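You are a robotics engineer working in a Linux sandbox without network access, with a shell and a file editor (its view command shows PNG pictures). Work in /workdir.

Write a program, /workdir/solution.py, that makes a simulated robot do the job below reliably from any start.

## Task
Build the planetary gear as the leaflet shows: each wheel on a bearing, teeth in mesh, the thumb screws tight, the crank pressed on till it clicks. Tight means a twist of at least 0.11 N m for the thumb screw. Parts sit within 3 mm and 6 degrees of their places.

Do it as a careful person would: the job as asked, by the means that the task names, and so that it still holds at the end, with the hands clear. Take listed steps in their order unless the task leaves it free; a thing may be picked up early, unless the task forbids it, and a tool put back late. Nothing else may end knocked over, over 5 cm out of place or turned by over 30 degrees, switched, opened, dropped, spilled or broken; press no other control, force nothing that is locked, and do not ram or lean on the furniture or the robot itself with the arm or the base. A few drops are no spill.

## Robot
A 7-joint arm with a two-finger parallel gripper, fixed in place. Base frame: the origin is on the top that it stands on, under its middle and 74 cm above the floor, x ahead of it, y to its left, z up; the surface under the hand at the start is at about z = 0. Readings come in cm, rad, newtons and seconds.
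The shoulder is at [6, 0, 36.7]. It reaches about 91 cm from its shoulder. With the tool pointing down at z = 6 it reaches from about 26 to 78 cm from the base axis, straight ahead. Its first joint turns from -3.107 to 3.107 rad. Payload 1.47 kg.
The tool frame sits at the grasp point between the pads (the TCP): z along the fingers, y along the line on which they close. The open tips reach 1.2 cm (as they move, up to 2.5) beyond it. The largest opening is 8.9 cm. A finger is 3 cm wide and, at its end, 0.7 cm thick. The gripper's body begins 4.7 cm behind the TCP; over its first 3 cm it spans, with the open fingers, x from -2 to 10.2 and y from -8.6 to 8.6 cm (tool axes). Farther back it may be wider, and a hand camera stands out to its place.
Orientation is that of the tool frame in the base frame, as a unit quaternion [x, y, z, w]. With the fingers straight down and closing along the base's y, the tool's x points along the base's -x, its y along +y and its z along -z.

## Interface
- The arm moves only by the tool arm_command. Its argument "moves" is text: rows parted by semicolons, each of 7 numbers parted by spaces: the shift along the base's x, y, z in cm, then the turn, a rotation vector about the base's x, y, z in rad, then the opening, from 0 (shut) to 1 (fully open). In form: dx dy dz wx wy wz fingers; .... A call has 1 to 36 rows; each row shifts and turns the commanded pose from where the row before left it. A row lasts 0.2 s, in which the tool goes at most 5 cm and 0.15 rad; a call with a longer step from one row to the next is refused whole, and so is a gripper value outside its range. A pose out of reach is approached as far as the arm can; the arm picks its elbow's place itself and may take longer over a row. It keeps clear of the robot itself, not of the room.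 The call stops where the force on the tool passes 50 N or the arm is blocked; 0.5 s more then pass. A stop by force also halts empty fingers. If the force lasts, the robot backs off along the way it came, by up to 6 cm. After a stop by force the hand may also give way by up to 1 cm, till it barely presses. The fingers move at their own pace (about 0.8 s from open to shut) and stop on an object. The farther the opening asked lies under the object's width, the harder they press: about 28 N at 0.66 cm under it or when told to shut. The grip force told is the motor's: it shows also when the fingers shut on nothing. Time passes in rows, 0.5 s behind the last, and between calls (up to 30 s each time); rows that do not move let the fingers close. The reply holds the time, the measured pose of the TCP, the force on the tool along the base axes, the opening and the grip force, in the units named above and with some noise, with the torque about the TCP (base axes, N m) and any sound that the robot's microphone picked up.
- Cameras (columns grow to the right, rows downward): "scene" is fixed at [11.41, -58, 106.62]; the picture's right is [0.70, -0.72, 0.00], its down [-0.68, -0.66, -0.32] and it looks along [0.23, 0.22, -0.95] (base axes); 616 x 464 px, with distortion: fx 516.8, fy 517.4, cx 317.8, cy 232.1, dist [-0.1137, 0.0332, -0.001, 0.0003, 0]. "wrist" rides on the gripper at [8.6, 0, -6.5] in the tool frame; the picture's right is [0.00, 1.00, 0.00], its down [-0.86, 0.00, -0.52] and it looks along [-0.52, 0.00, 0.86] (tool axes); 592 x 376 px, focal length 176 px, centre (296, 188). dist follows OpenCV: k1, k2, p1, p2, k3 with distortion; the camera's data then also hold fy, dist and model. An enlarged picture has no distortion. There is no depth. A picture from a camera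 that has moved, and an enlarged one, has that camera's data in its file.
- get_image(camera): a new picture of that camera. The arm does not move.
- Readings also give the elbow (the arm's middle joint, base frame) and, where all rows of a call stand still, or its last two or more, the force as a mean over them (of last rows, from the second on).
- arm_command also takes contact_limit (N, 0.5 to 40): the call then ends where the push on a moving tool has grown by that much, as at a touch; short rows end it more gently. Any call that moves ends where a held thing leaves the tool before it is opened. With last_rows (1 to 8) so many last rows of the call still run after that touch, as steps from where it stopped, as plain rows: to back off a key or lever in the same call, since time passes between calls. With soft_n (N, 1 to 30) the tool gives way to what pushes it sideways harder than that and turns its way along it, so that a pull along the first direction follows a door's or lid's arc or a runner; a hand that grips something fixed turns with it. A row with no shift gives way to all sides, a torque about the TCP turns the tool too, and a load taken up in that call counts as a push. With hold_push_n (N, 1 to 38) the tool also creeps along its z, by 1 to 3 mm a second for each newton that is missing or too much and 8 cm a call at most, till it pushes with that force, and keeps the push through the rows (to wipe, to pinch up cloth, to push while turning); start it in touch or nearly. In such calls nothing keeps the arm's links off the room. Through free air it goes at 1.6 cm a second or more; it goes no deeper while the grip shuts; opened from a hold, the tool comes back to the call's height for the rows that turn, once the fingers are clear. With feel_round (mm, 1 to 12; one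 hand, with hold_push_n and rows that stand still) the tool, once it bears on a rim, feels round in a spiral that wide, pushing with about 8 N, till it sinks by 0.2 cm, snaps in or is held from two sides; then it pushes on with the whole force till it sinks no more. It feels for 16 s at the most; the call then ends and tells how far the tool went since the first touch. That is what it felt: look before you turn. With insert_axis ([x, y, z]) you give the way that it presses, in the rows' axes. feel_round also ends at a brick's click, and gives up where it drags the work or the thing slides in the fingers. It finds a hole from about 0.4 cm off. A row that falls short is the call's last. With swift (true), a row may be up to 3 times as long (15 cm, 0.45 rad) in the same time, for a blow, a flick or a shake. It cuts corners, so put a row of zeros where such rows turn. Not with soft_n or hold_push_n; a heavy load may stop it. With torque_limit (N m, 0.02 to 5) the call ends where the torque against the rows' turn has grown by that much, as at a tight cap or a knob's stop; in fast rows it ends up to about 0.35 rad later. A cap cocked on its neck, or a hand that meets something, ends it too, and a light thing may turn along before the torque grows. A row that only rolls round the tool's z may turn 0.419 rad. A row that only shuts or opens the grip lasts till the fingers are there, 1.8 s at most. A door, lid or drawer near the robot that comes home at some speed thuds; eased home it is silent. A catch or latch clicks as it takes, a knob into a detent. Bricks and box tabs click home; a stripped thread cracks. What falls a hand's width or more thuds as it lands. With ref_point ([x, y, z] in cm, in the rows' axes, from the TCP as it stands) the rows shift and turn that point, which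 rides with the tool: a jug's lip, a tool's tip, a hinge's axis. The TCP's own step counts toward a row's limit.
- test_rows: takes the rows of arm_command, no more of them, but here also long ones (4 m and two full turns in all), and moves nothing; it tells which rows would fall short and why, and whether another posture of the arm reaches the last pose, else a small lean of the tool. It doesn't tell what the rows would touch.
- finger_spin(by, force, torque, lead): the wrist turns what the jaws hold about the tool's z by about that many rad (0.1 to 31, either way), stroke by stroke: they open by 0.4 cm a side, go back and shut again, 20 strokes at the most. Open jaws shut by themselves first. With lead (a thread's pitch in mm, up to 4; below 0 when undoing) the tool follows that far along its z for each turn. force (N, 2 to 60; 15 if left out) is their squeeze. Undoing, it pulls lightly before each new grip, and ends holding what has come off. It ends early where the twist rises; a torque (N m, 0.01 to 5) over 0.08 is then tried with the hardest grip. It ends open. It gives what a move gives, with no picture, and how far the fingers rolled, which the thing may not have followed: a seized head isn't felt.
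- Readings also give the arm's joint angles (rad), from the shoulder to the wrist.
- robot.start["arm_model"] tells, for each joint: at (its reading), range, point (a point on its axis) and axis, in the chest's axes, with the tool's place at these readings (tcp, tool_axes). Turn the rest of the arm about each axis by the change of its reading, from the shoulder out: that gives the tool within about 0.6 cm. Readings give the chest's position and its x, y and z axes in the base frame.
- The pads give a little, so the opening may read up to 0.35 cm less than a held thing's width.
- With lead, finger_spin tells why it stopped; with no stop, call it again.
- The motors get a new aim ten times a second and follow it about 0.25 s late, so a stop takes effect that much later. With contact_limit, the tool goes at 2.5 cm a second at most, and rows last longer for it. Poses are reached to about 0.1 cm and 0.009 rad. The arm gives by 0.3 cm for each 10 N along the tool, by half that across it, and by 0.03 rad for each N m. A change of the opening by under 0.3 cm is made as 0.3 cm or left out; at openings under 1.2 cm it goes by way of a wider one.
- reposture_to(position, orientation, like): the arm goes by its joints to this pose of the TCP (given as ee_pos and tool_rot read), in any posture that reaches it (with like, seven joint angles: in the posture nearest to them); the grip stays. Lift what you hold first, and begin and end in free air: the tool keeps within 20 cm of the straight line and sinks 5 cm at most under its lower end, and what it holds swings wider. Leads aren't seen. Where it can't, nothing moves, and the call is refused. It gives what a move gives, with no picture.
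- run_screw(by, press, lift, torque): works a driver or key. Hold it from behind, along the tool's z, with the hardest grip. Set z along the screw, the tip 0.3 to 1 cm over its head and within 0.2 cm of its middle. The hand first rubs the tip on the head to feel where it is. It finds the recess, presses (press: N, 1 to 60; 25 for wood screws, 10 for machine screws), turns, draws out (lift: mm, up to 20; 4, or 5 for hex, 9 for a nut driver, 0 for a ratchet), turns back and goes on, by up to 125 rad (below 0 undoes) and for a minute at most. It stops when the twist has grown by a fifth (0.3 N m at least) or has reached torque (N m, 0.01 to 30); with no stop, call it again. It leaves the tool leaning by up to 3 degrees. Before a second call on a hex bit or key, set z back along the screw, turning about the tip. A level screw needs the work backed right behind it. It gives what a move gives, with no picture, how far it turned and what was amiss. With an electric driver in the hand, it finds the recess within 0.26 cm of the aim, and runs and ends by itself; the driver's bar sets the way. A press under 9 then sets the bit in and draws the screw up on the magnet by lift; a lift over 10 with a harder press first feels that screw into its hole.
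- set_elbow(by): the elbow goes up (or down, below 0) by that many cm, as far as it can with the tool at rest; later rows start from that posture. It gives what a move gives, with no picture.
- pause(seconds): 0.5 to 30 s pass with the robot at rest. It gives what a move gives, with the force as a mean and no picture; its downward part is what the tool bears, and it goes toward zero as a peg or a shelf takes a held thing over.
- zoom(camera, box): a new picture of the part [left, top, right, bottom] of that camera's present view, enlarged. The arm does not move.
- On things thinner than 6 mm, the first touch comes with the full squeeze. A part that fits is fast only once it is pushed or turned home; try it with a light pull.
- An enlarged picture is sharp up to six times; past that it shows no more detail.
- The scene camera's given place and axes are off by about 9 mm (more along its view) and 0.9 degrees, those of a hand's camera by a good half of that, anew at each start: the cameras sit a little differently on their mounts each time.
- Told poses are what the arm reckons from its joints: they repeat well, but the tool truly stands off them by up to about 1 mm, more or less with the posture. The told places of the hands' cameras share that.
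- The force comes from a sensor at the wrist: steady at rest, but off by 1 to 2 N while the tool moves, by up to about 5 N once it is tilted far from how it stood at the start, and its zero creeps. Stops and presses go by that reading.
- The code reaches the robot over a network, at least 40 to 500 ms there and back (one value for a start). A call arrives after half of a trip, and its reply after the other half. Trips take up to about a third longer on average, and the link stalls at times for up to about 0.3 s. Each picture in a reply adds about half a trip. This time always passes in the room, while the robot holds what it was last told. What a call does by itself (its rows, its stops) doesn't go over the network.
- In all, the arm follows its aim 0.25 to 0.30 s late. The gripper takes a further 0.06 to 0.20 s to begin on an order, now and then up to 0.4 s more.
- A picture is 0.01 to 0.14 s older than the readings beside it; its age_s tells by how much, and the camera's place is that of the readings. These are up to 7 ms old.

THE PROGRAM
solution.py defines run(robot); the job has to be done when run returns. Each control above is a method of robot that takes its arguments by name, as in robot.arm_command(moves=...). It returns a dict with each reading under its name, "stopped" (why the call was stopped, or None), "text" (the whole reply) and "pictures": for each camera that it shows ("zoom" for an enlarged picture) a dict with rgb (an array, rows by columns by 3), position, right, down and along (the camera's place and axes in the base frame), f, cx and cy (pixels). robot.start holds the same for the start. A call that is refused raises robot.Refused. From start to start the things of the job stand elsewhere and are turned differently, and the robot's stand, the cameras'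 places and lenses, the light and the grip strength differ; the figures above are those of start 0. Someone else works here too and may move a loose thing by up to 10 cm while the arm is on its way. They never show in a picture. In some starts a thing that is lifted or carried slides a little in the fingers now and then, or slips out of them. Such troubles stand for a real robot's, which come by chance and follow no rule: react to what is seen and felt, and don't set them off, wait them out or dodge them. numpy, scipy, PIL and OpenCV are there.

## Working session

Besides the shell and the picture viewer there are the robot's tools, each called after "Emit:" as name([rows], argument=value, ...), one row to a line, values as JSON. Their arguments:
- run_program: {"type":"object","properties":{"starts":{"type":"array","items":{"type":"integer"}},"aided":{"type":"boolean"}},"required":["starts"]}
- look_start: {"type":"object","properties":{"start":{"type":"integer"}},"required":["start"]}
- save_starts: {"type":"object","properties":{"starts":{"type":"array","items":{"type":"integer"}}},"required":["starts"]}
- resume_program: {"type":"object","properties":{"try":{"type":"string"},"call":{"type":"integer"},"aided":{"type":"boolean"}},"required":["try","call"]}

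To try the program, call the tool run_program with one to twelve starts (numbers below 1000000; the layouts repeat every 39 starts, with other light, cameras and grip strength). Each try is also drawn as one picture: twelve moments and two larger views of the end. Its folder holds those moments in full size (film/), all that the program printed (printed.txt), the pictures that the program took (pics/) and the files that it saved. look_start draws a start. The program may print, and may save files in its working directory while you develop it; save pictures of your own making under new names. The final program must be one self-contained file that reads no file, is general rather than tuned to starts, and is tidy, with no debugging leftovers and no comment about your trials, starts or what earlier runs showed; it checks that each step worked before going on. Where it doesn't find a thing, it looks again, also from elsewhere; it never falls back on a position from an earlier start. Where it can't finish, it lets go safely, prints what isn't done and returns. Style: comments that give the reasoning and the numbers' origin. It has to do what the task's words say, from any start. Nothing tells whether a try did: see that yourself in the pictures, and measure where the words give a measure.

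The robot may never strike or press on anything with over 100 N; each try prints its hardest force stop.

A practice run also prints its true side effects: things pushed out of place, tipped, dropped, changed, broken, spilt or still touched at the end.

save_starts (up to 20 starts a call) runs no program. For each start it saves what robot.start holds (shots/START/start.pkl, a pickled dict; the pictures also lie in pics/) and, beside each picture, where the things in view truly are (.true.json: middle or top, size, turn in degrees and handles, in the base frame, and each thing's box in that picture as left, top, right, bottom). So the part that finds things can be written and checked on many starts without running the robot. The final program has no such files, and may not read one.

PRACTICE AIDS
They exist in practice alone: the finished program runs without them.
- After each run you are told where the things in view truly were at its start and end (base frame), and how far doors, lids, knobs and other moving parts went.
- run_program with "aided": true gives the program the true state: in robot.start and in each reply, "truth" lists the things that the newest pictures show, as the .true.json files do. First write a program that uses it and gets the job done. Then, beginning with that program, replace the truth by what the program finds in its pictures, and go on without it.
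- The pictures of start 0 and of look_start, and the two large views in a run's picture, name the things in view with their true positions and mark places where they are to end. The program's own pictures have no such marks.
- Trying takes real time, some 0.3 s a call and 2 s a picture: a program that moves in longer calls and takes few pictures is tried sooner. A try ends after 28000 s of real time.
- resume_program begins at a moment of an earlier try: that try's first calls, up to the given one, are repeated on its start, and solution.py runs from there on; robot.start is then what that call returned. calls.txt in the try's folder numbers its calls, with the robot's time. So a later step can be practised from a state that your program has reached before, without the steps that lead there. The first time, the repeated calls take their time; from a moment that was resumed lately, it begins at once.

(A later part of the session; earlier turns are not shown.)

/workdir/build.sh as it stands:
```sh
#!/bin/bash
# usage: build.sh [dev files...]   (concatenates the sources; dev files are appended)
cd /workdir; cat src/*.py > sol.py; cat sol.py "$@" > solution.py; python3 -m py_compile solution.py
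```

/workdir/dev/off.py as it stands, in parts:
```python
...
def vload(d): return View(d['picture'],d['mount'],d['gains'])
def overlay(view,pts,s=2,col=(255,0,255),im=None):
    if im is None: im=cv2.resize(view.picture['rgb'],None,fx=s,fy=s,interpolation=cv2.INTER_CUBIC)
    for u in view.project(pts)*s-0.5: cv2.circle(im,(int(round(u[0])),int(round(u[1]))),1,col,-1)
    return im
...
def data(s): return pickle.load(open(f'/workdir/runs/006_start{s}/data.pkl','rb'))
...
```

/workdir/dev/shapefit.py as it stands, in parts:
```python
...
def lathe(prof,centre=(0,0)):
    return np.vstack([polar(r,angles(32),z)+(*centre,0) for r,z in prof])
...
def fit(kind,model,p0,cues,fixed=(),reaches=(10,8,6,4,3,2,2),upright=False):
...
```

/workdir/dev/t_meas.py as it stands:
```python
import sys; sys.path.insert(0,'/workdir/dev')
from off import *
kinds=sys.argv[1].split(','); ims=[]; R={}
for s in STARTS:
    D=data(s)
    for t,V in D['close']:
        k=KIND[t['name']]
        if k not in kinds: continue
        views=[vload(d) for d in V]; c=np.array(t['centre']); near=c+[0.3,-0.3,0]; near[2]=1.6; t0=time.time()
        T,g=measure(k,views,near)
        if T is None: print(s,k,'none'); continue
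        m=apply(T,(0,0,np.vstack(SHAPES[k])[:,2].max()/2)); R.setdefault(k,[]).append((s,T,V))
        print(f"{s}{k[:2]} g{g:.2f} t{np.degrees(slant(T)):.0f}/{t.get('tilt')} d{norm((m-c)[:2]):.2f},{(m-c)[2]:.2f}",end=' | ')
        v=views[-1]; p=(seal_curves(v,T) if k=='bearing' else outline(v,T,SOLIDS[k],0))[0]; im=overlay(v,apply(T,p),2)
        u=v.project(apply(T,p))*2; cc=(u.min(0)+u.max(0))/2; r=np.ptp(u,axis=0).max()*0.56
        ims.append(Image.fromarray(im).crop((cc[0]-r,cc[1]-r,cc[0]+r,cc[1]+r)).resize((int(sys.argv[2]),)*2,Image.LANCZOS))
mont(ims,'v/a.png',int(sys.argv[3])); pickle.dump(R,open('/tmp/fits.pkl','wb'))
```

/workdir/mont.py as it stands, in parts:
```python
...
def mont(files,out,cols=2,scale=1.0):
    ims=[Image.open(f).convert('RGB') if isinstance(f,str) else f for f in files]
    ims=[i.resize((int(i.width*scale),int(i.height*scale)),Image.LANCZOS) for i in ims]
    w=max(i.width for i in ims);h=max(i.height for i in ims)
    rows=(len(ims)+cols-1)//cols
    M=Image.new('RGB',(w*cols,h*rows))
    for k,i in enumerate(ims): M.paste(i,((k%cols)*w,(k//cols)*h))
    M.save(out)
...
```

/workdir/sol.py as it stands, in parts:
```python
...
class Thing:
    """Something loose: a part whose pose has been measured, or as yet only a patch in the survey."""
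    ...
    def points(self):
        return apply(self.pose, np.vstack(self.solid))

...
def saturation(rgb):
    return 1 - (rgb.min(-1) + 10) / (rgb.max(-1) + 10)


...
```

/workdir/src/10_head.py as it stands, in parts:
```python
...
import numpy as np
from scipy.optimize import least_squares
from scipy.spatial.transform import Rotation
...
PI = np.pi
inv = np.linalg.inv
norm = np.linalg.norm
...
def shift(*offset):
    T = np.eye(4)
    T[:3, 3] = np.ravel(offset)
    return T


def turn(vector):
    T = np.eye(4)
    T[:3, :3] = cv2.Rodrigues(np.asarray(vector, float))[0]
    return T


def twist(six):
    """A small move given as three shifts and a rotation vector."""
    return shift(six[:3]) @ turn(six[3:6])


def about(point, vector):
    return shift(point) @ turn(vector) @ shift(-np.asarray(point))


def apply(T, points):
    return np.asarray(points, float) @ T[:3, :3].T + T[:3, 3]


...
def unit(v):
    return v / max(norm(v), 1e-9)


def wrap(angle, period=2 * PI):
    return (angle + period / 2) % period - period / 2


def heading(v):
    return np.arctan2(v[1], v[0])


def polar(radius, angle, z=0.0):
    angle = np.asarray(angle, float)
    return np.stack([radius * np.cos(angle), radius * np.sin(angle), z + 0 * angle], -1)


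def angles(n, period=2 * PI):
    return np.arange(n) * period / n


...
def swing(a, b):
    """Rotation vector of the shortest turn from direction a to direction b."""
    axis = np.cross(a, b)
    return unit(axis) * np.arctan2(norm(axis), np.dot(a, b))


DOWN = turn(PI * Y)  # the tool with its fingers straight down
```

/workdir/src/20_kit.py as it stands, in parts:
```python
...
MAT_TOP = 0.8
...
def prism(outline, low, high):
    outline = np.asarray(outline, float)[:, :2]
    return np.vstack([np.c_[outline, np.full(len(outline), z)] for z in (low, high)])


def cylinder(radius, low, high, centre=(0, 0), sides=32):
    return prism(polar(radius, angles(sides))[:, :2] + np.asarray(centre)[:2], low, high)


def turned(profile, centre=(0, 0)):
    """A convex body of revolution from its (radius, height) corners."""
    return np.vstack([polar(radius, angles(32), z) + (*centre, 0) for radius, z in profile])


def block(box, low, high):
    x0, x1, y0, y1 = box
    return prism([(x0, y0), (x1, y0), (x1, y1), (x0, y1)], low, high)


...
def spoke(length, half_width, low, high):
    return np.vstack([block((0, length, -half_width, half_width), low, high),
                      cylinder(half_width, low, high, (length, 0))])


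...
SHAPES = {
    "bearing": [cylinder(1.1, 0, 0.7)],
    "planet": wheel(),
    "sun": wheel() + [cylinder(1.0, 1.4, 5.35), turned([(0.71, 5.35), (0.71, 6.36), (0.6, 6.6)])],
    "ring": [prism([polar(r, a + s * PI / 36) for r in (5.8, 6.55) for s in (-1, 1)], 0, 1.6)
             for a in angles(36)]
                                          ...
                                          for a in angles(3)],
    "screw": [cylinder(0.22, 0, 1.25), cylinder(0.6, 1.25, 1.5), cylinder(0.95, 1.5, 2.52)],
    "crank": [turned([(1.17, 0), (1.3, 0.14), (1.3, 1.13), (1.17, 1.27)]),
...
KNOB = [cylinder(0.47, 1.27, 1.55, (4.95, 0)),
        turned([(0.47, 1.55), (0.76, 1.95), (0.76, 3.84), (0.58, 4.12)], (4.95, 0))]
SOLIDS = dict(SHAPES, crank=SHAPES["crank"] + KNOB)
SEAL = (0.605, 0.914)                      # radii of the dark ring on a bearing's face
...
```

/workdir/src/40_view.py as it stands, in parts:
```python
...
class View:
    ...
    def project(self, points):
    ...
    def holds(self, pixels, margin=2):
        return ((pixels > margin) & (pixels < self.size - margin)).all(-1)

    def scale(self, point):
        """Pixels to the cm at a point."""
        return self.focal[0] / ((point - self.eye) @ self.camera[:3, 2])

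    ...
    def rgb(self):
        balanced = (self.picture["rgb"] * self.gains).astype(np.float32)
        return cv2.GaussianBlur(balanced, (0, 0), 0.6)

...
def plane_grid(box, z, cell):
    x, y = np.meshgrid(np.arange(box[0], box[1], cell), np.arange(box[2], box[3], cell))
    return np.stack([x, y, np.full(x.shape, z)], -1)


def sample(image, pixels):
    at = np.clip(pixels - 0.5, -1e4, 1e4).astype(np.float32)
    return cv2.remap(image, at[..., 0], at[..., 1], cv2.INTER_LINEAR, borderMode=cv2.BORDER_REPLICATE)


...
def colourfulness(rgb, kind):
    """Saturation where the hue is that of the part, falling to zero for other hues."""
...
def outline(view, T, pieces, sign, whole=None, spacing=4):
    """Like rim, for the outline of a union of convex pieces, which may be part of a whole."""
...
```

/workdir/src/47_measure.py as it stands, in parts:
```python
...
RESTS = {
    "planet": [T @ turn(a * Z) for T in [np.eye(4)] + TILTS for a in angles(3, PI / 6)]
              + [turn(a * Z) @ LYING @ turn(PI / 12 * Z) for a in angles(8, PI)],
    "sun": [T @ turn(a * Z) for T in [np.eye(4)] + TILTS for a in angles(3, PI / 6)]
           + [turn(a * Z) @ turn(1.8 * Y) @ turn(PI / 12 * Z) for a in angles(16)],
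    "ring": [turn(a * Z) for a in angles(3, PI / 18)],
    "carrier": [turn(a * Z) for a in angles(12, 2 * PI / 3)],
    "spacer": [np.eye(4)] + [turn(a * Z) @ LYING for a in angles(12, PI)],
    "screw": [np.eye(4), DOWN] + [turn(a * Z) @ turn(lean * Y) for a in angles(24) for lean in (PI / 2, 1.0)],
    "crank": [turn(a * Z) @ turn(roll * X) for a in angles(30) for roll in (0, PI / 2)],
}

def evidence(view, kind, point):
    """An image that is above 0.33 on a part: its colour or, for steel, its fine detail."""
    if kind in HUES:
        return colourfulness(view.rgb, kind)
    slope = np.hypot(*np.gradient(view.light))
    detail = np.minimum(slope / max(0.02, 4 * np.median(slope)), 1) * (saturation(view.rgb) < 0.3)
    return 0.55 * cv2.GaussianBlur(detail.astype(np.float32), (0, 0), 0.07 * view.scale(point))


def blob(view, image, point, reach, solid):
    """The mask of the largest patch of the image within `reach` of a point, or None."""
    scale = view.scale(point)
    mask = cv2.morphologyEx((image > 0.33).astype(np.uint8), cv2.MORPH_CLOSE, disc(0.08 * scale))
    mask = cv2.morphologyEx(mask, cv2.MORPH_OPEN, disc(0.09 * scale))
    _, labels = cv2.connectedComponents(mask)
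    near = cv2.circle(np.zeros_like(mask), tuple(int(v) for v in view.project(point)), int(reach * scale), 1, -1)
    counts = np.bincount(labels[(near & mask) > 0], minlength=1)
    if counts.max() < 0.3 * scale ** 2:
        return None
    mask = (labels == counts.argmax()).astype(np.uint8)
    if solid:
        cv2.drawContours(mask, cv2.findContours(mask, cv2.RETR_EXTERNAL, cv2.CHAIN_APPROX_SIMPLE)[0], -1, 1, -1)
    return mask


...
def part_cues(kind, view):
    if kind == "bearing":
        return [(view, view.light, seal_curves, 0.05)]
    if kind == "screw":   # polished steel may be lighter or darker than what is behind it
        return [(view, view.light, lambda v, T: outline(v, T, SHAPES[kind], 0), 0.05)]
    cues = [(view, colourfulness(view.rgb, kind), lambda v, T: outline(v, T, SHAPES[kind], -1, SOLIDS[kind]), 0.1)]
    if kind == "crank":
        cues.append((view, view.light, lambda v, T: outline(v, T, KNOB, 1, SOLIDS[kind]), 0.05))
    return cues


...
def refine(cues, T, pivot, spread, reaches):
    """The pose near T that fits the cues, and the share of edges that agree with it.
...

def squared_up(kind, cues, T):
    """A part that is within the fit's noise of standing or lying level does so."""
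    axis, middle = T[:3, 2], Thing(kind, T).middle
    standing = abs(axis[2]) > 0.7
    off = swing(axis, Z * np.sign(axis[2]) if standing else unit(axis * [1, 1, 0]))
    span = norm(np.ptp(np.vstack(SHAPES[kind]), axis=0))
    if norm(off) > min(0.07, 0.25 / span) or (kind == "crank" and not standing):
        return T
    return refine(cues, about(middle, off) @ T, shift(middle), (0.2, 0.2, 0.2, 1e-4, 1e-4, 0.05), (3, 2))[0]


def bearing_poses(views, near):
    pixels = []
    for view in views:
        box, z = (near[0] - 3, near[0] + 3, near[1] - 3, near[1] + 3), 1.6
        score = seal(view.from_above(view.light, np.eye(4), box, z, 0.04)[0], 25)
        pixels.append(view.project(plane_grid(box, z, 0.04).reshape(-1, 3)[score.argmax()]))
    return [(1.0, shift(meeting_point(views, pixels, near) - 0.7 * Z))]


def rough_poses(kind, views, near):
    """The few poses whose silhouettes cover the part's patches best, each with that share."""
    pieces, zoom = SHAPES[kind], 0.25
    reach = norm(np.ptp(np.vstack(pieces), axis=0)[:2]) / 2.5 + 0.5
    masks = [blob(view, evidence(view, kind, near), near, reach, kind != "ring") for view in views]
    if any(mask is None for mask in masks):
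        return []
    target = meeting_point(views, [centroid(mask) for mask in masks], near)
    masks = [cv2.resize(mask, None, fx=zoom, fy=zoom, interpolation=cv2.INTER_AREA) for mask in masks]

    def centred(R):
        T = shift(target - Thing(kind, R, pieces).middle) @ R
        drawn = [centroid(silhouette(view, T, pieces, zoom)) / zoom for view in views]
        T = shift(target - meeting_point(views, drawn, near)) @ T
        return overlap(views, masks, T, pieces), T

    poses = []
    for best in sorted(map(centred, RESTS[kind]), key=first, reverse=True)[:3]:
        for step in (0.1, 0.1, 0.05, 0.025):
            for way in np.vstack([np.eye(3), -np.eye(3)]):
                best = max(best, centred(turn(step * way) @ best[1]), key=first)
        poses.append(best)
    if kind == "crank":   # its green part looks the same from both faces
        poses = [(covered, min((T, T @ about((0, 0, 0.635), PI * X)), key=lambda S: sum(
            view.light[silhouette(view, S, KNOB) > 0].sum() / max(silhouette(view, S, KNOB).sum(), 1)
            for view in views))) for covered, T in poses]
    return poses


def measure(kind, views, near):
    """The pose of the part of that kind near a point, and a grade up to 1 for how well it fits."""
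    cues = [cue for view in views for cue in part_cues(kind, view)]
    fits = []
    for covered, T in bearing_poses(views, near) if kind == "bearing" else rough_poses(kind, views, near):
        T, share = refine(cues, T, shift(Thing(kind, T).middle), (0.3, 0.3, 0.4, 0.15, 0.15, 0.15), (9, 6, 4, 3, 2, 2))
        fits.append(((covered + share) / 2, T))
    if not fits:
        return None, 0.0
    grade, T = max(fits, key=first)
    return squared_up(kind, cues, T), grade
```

View /workdir/v/a.png

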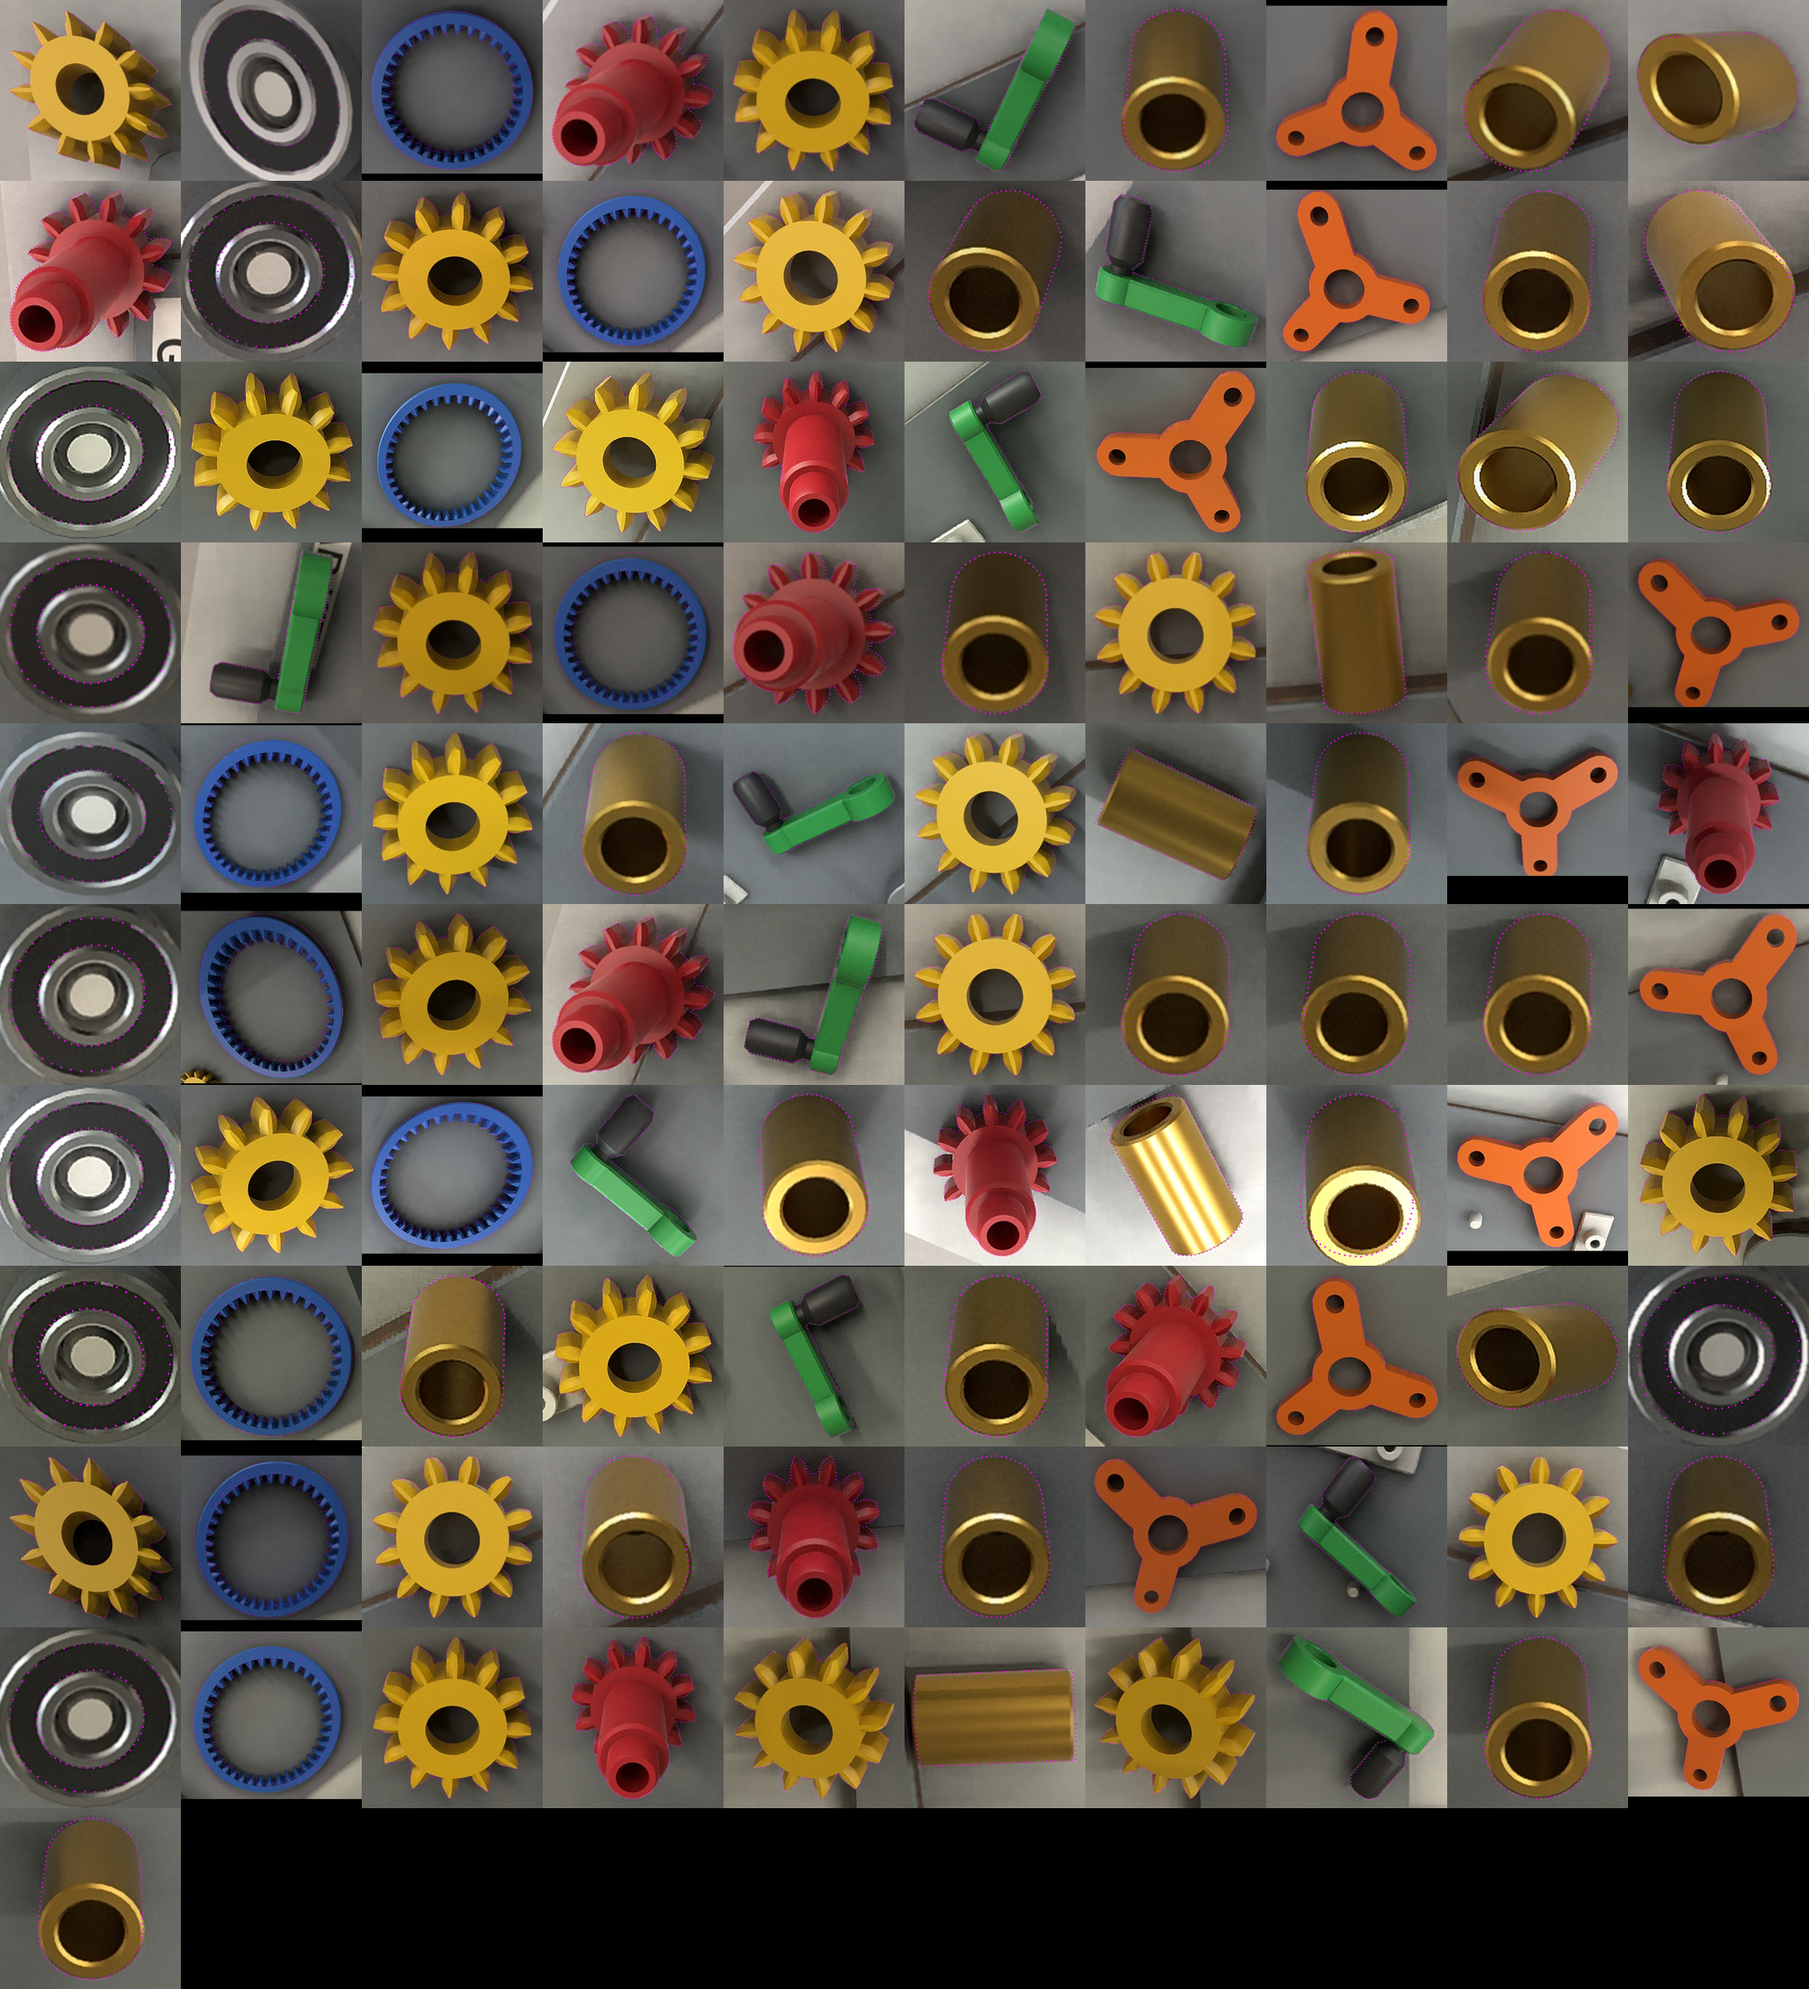

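```bash
cd /workdir && python3 - <<'E'
import sys; sys.path.insert(0,'/workdir/dev')
from shapefit import *
def carrier(hub,th,w,L,end,ch):
    return [lathe([(hub-ch,0),(hub,ch),(hub,th-ch),(hub-ch,th)])]+[apply(turn(a*Z),p) for a in angles(3) for p in (np.vstack([block((0,L,-w,w),ch,th-ch),block((0,L,-w+ch,w-ch),0,th)]),lathe([(end-ch,0),(end,ch),(end,th-ch),(end-ch,th)],(L,0)))]
p,Ts,VV=fit('carrier',carrier,dict(hub=1.8,th=.8,w=1,L=3.6,end=1,ch=.05),lambda v,n:[(range(n),colourfulness(v.rgb,'carrier'),-1,.1)])
ims=[]
v=VV[1][1];T=Ts[1]; P=apply(T,outline(v,T,carrier(*p),0)[0]); ims.append(Image.fromarray(overlay(v,P,2)).crop((200,0,1000,752)))
def spacer(r,h,ch): return [lathe([(r-ch,0),(r,ch),(r,h-ch),(r-ch,h)])]
fit('spacer',spacer,dict(r=.65,h=2.2,ch=.03),lambda v,n:[(range(n),colourfulness(v.rgb,'spacer'),-1,.1)],reaches=(5,4,3,2,2))
D=data(2); V=[V for t,V in D['close'] if t['name']=='ring gear'][0]; v=vload(V[0])
ims.append(Image.fromarray(cv2.resize(v.picture['rgb'],None,fx=2,fy=2,interpolation=cv2.INTER_CUBIC)).crop((200,0,1000,752)))
mont(ims,'v/a.png',2)
E
```

```text
carrier {'hub': 1.84, 'th': 0.708, 'w': 1.034, 'L': 3.589, 'end': 1.032, 'ch': -0.017} share 0.95 med 0.39
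 tilt [ 0.4  0.4  0.6  0.3  0.8  0.5  0.5  0.3  0.4 11.9]
 low [ 0.88  0.8   0.65  0.67  0.81  0.68  0.71  0.73  0.56 -0.1 ]
spacer {'r': 0.654, 'h': 2.231, 'ch': 0.048} share 0.92 med 0.45
 tilt [ 1.4  0.6  0.9  0.7  0.6  0.4  0.5  0.4  0.4  0.3 83.1  1.1  0.7 90.8  0.9  0.7  1.2  0.4  0.3 90.2  5.4  0.4  0.9  0.5  1.6  0.9  0.6 90.   0.4  0.7]
 low [ 0.83 -0.03  0.02  0.71  0.83 -0.02  0.82 -0.07  0.74  0.71 -0.43  0.7   0.72 -0.11  0.77  0.72  0.71  0.74  0.71 -0.15  0.44  0.72  0.79  0.75 -0.09  0.81  0.77 -0.11
  0.72  0.73]
```

View /workdir/v/a.png

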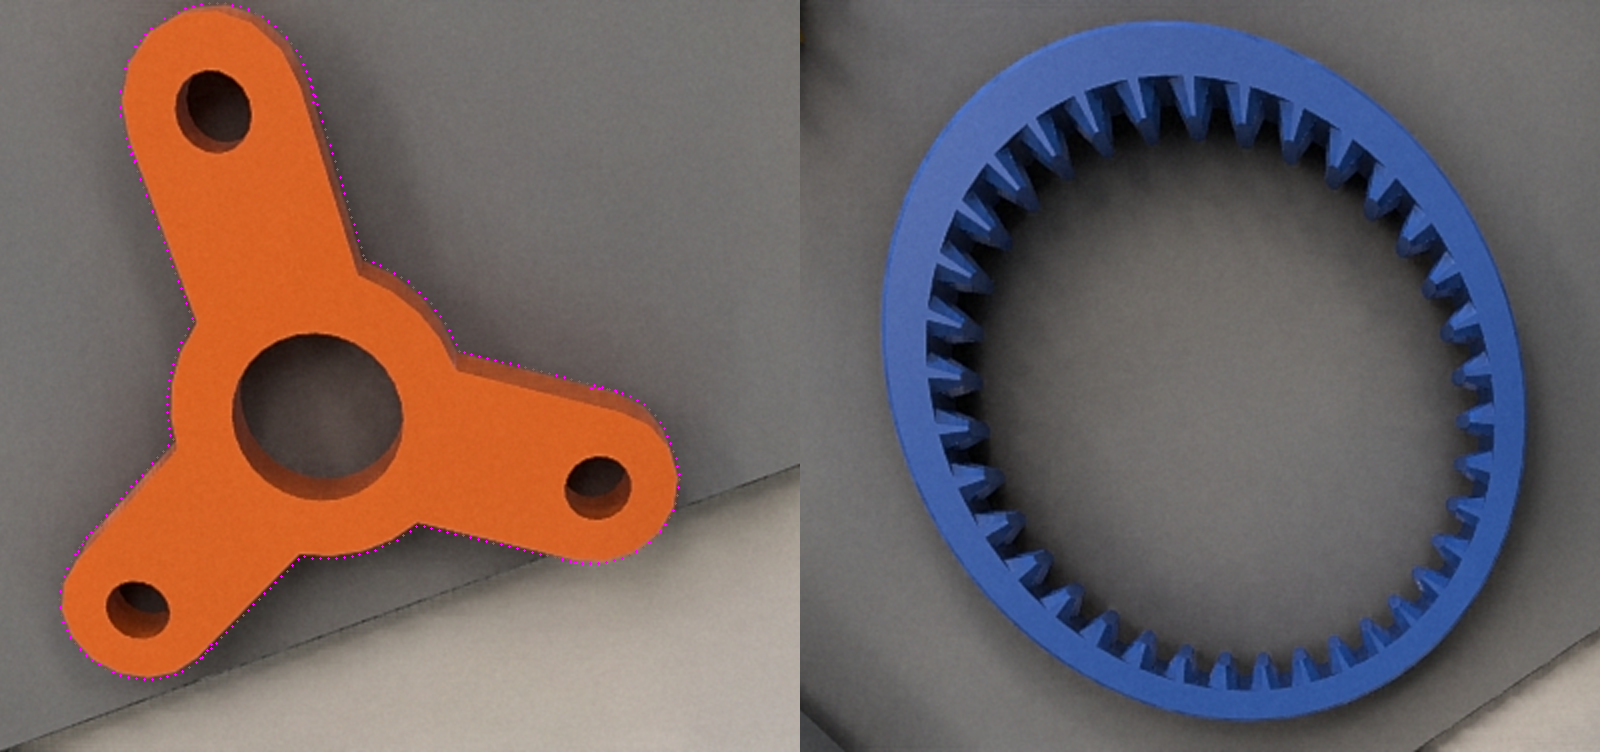

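```bash
cd /workdir && python3 - <<'E'
s=open('src/20_kit.py').read()
a=s.index('    "ring": [prism'); b=s.index('    "screw": [')
s=s[:a]+'''    "ring": [cylinder(6.56, 0, 1.6, sides=72)],
    "spacer": [turned([(0.61, 0), (0.655, 0.04), (0.655, 2.17), (0.61, 2.21)])],
    "carrier": [cylinder(1.83, 0.03, 0.77)] + [apply(turn(a * Z), spoke(3.6, 1.03, 0.03, 0.77))
                                               for a in angles(3)],
'''+s[b:]
s=s.replace('SOLIDS = dict(SHAPES, crank=SHAPES["crank"] + KNOB)','''RING_WALL = (5.1, 6.55)                    # from the tips of its teeth to its outside
SOLIDS = dict(SHAPES, crank=SHAPES["crank"] + KNOB, ring=[
    prism([polar(r, a + s * PI / 36) for r in RING_WALL for s in (-1, 1)], 0, 1.6) for a in angles(36)])''')
open('src/20_kit.py','w').write(s)
s=open('src/47_measure.py').read()
s=s.replace('''    "ring": [turn(a * Z) for a in angles(3, PI / 18)],''','''    "ring": [np.eye(4)],''')
s=s.replace("def blob(view, image, point, reach, solid):","def blob(view, image, point, reach):").replace("""    if solid:
        cv2.drawContours(mask, cv2.findContours(mask, cv2.RETR_EXTERNAL, cv2.CHAIN_APPROX_SIMPLE)[0], -1, 1, -1)
    return mask""","""    return cv2.drawContours(mask, cv2.findContours(mask, cv2.RETR_EXTERNAL, cv2.CHAIN_APPROX_SIMPLE)[0], -1, 1, -1)""").replace(', reach, kind != "ring")',', reach)')
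s=s.replace('''lambda v, T: outline(v, T, SHAPES[kind], -1, SOLIDS[kind]), 0.1)]
    if kind == "crank":
        cues.append((view, view.light, lambda v, T: outline(v, T, KNOB, 1, SOLIDS[kind]), 0.05))''','''lambda v, T: outline(v, T, SHAPES[kind], -1, whole), 0.1)]
    if kind == "crank":
        cues.append((view, view.light, lambda v, T: outline(v, T, KNOB, 1, whole), 0.05))''').replace("    cues = [(view, colourfulness",'    whole = SOLIDS[kind] if kind == "crank" else None\n    cues = [(view, colourfulness')
a=s.index("def squared_up"); b=s.index("def bearing_poses")
s=s[:a]+'''def squared_up(kind, cues, T, share, table):
    """A part that fits about as well standing or lying level does so, on what is under it."""
    axis, middle = T[:3, 2], Thing(kind, T).middle
    standing = abs(axis[2]) > 0.7
    off = swing(axis, Z * np.sign(axis[2]) if standing else unit(axis * [1, 1, 0]))
    span = np.ptp(np.vstack(SHAPES[kind]), axis=0).max()
    if norm(off) > 0.4 / span or (kind == "crank" and not standing):
        return T
    flat = about(middle, off) @ T
    above = min(Thing(kind, flat).points[:, 2].min() - table - np.array([0, MAT_TOP]), key=abs)
    if abs(above) < 0.45:   # the arm's own reckoning may be off by a millimetre
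        flat = shift(0, 0, np.clip(above, -0.08, 0.08) - above) @ flat
    flat, flat_share = refine(cues, flat, shift(middle), (0.3, 0.3, 0.003, 1e-4, 1e-4, 0.1), (6, 4, 3, 2))
    return flat if flat_share > share - 0.2 else T


def ring_phase(views, T):
    """The ring's pose with a tooth along x: their ridges are light, the gaps between them dark."""
    around = angles(720)
    ridges = apply(T, polar(np.array([[5.45], [5.6]]), around[None] + np.zeros((2, 1)), 1.5))
    total = 0
    for view in views:
        pixels = view.project(ridges)
        blue = sample(view.rgb[..., 2] - view.rgb[..., 0], pixels)
        seen = view.holds(pixels)
        total += ((blue - blue[seen].mean()) * seen * np.exp(36j * around)).sum()
    return T @ turn(np.angle(total) / 36 * Z)


'''+s[b:]
s=s.replace("def measure(kind, views, near):","def measure(kind, views, near, table):")
s=s.replace("fits.append(((covered + share) / 2, T))","fits.append(((covered + share) / 2, share, T))").replace('''    grade, T = max(fits, key=first)
    return squared_up(kind, cues, T), grade''','''    grade, share, T = max(fits, key=first)
    T = squared_up(kind, cues, T, share, table)
    return ring_phase(views, T) if kind == "ring" else T, grade''')
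open('src/47_measure.py','w').write(s)
s=open('dev/t_meas.py').read()
s=s.replace("measure(k,views,near)","measure(k,views,near,D['kit'][2,3])").replace('''",end=' | ')''','''",f"y{wrap(np.degrees(heading(T[:3,0]))-t['yaw'],10):.1f}" if k=='ring' else '',end='| ')''')
open('dev/t_meas.py','w').write(s)
E
./build.sh; python3 dev/t_meas.py ring,carrier 200 10; echo; python3 dev/t_meas.py screw 200 10
```

```text
0ri g0.98 t0/0 d0.21,0.01 y-0.1| 0ca g0.89 t0/0 d0.90,0.03 | 2ri g0.96 t0/0 d0.07,-0.04 y0.0| 2ca g0.92 t0/0 d0.86,0.03 | 3ri g0.97 t0/0 d0.07,-0.07 y0.0| 3ca g0.83 t0/0 d0.86,-0.09 | 4ri g0.97 t0/0 d0.17,-0.08 y-0.1| 4ca g0.94 t0/0 d0.87,-0.09 | 6ri g0.96 t0/0 d0.13,-0.17 y0.0| 6ca g0.95 t0/0 d0.88,-0.06 | 8ri g0.98 t0/0 d0.19,-0.08 y-0.0| 8ca g0.89 t0/0 d0.86,-0.10 | 10ri g0.99 t0/0 d0.12,-0.13 y0.3| 10ca g0.97 t0/0 d0.76,-0.08 | 12ri g0.97 t0/0 d0.13,-0.05 y0.1| 12ca g0.95 t0/0 d1.02,-0.04 | 16ri g0.98 t0/0 d0.12,-0.08 y0.1| 16ca g0.79 t0/0 d0.96,-0.20 | 17ri g0.96 t0/0 d0.04,-0.05 y-0.0| 17ca g0.96 t12/11 d1.06,-0.24 | 
0sc g0.73 t90/90 d0.11,-0.02 | 0sc g0.76 t90/90 d0.11,0.05 | 0sc g0.83 t90/90 d0.11,0.12 | 2sc g0.76 t90/90 d0.08,-0.04 | 2sc g0.57 t73/90 d0.12,0.31 | 2sc g0.63 t68/93 d0.25,-0.26 | 3sc g0.84 t90/90 d0.10,-0.02 | 3sc g0.85 t90/90 d0.06,-0.01 | 3sc g0.78 t90/90 d0.05,-0.08 | 4sc g0.77 t90/90 d0.24,-0.76 | 4sc g0.61 t73/90 d0.25,-0.96 | 4sc g0.60 t107/90 d0.19,0.00 | 6sc g0.64 t90/90 d0.13,-0.13 | 6sc g0.56 t57/90 d0.30,-0.25 | 6sc g0.53 t56/90 d0.54,-1.07 | 8sc g0.75 t90/90 d0.16,-0.04 | 8sc g0.38 t70/90 d1.74,-0.77 | 8sc g0.56 t67/93 d0.36,-0.35 | 10sc g0.76 t90/90 d0.10,-0.11 | 10sc g0.74 t90/90 d0.03,-0.15 | 10sc g0.64 t74/90 d0.31,-0.35 | 12sc g0.72 t90/90 d0.14,-0.06 | 12sc g0.80 t90/90 d0.12,0.02 | 12sc g0.61 t52/90 d0.35,-0.29 | 16sc g0.74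 t90/90 d0.07,-0.11 | 16sc g0.85 t89/90 d0.16,-0.36 | 16sc g0.74 t90/90 d0.10,-0.09 | 17sc g0.70 t90/90 d0.20,-0.11 | 17sc g0.76 t90/90 d0.19,-0.11 | 17sc g0.73 t90/90 d0.18,-0.07 | 
```

View /workdir/v/a.png

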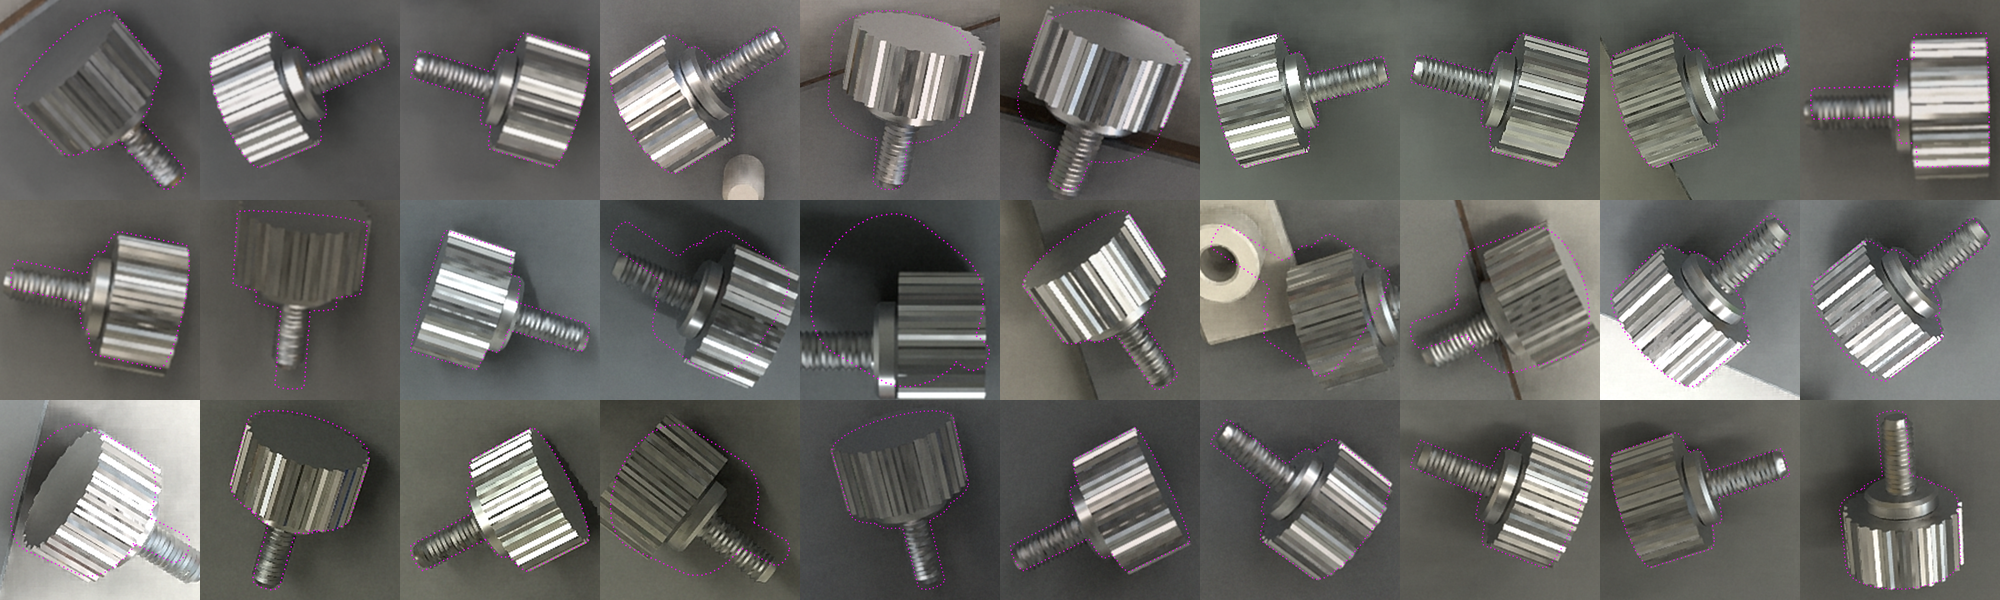

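```bash
cd /workdir && python3 - <<'E'
s=open('src/47_measure.py').read()
s=s.replace('''    "screw": [np.eye(4), DOWN] + [turn(a * Z) @ turn(lean * Y) for a in angles(24) for lean in (PI / 2, 1.0)],
''','''    "screw": [np.eye(4), DOWN] + [turn(a * Z) @ turn(lean * Y) for a in angles(30) for lean in (PI / 2, 1.12)],
''')
a=s.index("def evidence("); b=s.index("def blob(")
s=s[:a]+s[b:]
s=s.replace("blob(view, evidence(view, kind, near), near, reach)","blob(view, colourfulness(view.rgb, kind), near, reach)")
s=s.replace('''def measure(kind, views, near, table):
    """The pose of the part of that kind near a point, and a grade up to 1 for how well it fits."""
''','''class Knurl:
    """Finds a thumb screw by its lines, as its polished steel may be as grey as the mat: the knurl
    runs along the screw and the thread across it."""

    HEAD = (0, 0, 2.0)

    def __init__(self, views, near, covers=None):
        self.views, self.fields = views, []
        for i, view in enumerate(views):
            dy, dx = np.gradient(view.light)
            blurred = cv2.GaussianBlur(np.dstack([dx * dx - dy * dy, 2 * dx * dy, dx * dx + dy * dy]),
                                       (0, 0), 0.035 * view.scale(near))
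            grain = 3 * np.median(blurred[..., 2]) + 3e-5
            field = blurred[..., :2] / (blurred[..., 2:] + grain) * (saturation(view.rgb) < 0.4)[..., None]
            self.fields.append((field * (1 if covers is None else 1 - covers[i][..., None])).astype(np.float32))

    @staticmethod
    def pattern(view, T):
        """Pixels, and the line direction that each should show, weighted."""
        facing = heading(apply(inv(T), view.eye) - Knurl.HEAD)
        round_it = facing + np.arcsin(np.linspace(-0.93, 0.93, 14))
        side = polar(1, facing + PI / 2)
        along = [(polar(0.95, round_it, z), 1) for z in np.linspace(1.57, 2.45, 6)]
        along += [(polar(0.95, round_it, z), -0.8) for z in (1.33, 1.43, 2.59, 2.69)]
        along += [(np.outer([-r, r], side) + z * Z, -0.8) for r in (1.06, 1.18) for z in np.linspace(1.57, 2.45, 6)]
        along += [(polar(0.22, facing + np.array([-0.6, 0, 0.6]), z), -1.2) for z in np.linspace(0.1, 1.1, 8)]
        points = apply(T, np.vstack([p for p, _ in along]))
        weights = np.concatenate([np.full(len(p), w) for p, w in along])
        pixels = view.project(points)
        way = (view.project(points + 0.1 * T[:3, 2]) - pixels) @ [1, 1j]
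        doubled = -weights * (way / np.maximum(abs(way), 1e-6)) ** 2
        return pixels, np.c_[doubled.real, doubled.imag] / 110

    def scores(self, T, offsets=np.zeros((1, 3))):
        total, head = 0, apply(T, self.HEAD)
        for view, field in zip(self.views, self.fields):
            pixels, expected = self.pattern(view, T)
            moves = view.project(head + offsets) - view.project(head)
            total = total + (sample(field, pixels + moves[:, None]) * expected).sum((1, 2))
        return total / len(self.views)

    def refine(self, T, pivot, spread):
        """Like refine for edges; the grade is about 0.7 for a screw in full view."""
        spread = np.array(spread, float)
        free = spread > 1e-3

        def place(x):
            six = np.zeros(6)
            six[free] = x * spread[free]
            return pivot @ twist(six) @ inv(pivot) @ T

        x = np.zeros(free.sum())
        for size in (1.0, 0.4):
            x = minimize(lambda x: 0.004 * x @ x - self.scores(place(x))[0], x, method="Nelder-Mead",
                         options=dict(initial_simplex=x + size * np.vstack([np.eye(len(x)), 0 * x]) - 0.2 * size,
                                      xatol=0.03, fatol=5e-4)).x
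        return place(x), self.scores(place(x))[0]

    def search(self, near, table):
        offsets = plane_grid((-1.5, 1.51, -1.5, 1.51), 0, 0.15).reshape(-1, 3)
        tries = []
        for rest in RESTS["screw"]:
            for floor in (table, table + MAT_TOP):
                T = shift(*(near - apply(rest, self.HEAD))[:2], floor - Thing("screw", rest).points[:, 2].min()) @ rest
                scores = self.scores(T, offsets)
                tries.append((scores.max(), shift(offsets[scores.argmax()]) @ T))
        fits = [self.refine(T, shift(apply(T, self.HEAD)), (0.15, 0.15, 0.04, 0, 0, 0.15))
                for _, T in sorted(tries, key=first, reverse=True)[:4]]
        T, grade = max(fits, key=lambda fit: fit[1])
        # It may also lie aslant, across an edge.
        aslant, better = self.refine(T, shift(apply(T, self.HEAD)), (0.1, 0.1, 0.2, 0.15, 0.15, 0.05))
        return (aslant, better) if better > grade + 0.06 else (T, grade)


def measure(kind, views, near, table):
    """The pose of the part of that kind near a point, and a grade up to 1 for how well it fits."""
    if kind == "screw":
        return Knurl(views, near).search(near, table)
''')
open('src/47_measure.py','w').write(s)
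s=open('src/10_head.py').read().replace("import least_squares","import least_squares, minimize"); open('src/10_head.py','w').write(s)
E
./build.sh; time python3 dev/t_meas.py screw 200 10
```

```text
0sc g0.77 t90/90 d0.11,0.05 | 0sc g0.76 t90/90 d0.15,0.03 | 0sc g0.75 t64/90 d0.96,-0.15 | 2sc g0.74 t90/90 d0.10,0.01 | 2sc g0.70 t90/90 d1.44,0.06 | 2sc g0.78 t90/93 d0.02,-0.04 | 3sc g0.68 t64/90 d0.53,-0.20 | 3sc g0.79 t90/90 d0.13,-0.00 | 3sc g0.82 t90/90 d0.09,-0.03 | 4sc g0.75 t90/90 d1.70,-0.85 | 4sc g0.72 t90/90 d1.68,-0.80 | 4sc g0.69 t90/90 d0.19,-0.08 | 6sc g0.67 t90/90 d1.39,-0.06 | 6sc g0.86 t90/90 d0.12,-0.04 | 6sc g0.77 t90/90 d0.11,-0.04 | 8sc g0.76 t90/90 d0.13,-0.06 | 8sc g0.71 t90/90 d0.12,-0.05 | 8sc g0.86 t90/93 d0.07,-0.12 | 10sc g0.86 t90/90 d0.10,-0.08 | 10sc g0.76 t90/90 d0.10,-0.12 | 10sc g0.80 t90/90 d0.16,-0.07 | 12sc g0.68 t90/90 d0.16,-0.02 | 12sc g0.85 t90/90 d0.13,-0.00 | 12sc g0.80 t90/90 d0.16,-0.04 | 16sc g0.68 t90/90 d0.10,-0.09 | 16sc g0.73 t90/90 d0.17,-0.06 | 16sc g0.72 t90/90 d0.09,-0.03 | 17sc g0.82 t90/90 d0.15,-0.04 | 17sc g0.73 t90/90 d0.17,-0.04 | 17sc g0.70 t90/90 d1.53,-0.05 | 
real	0m46.239s
user	0m46.058s
sys	0m0.234s
```

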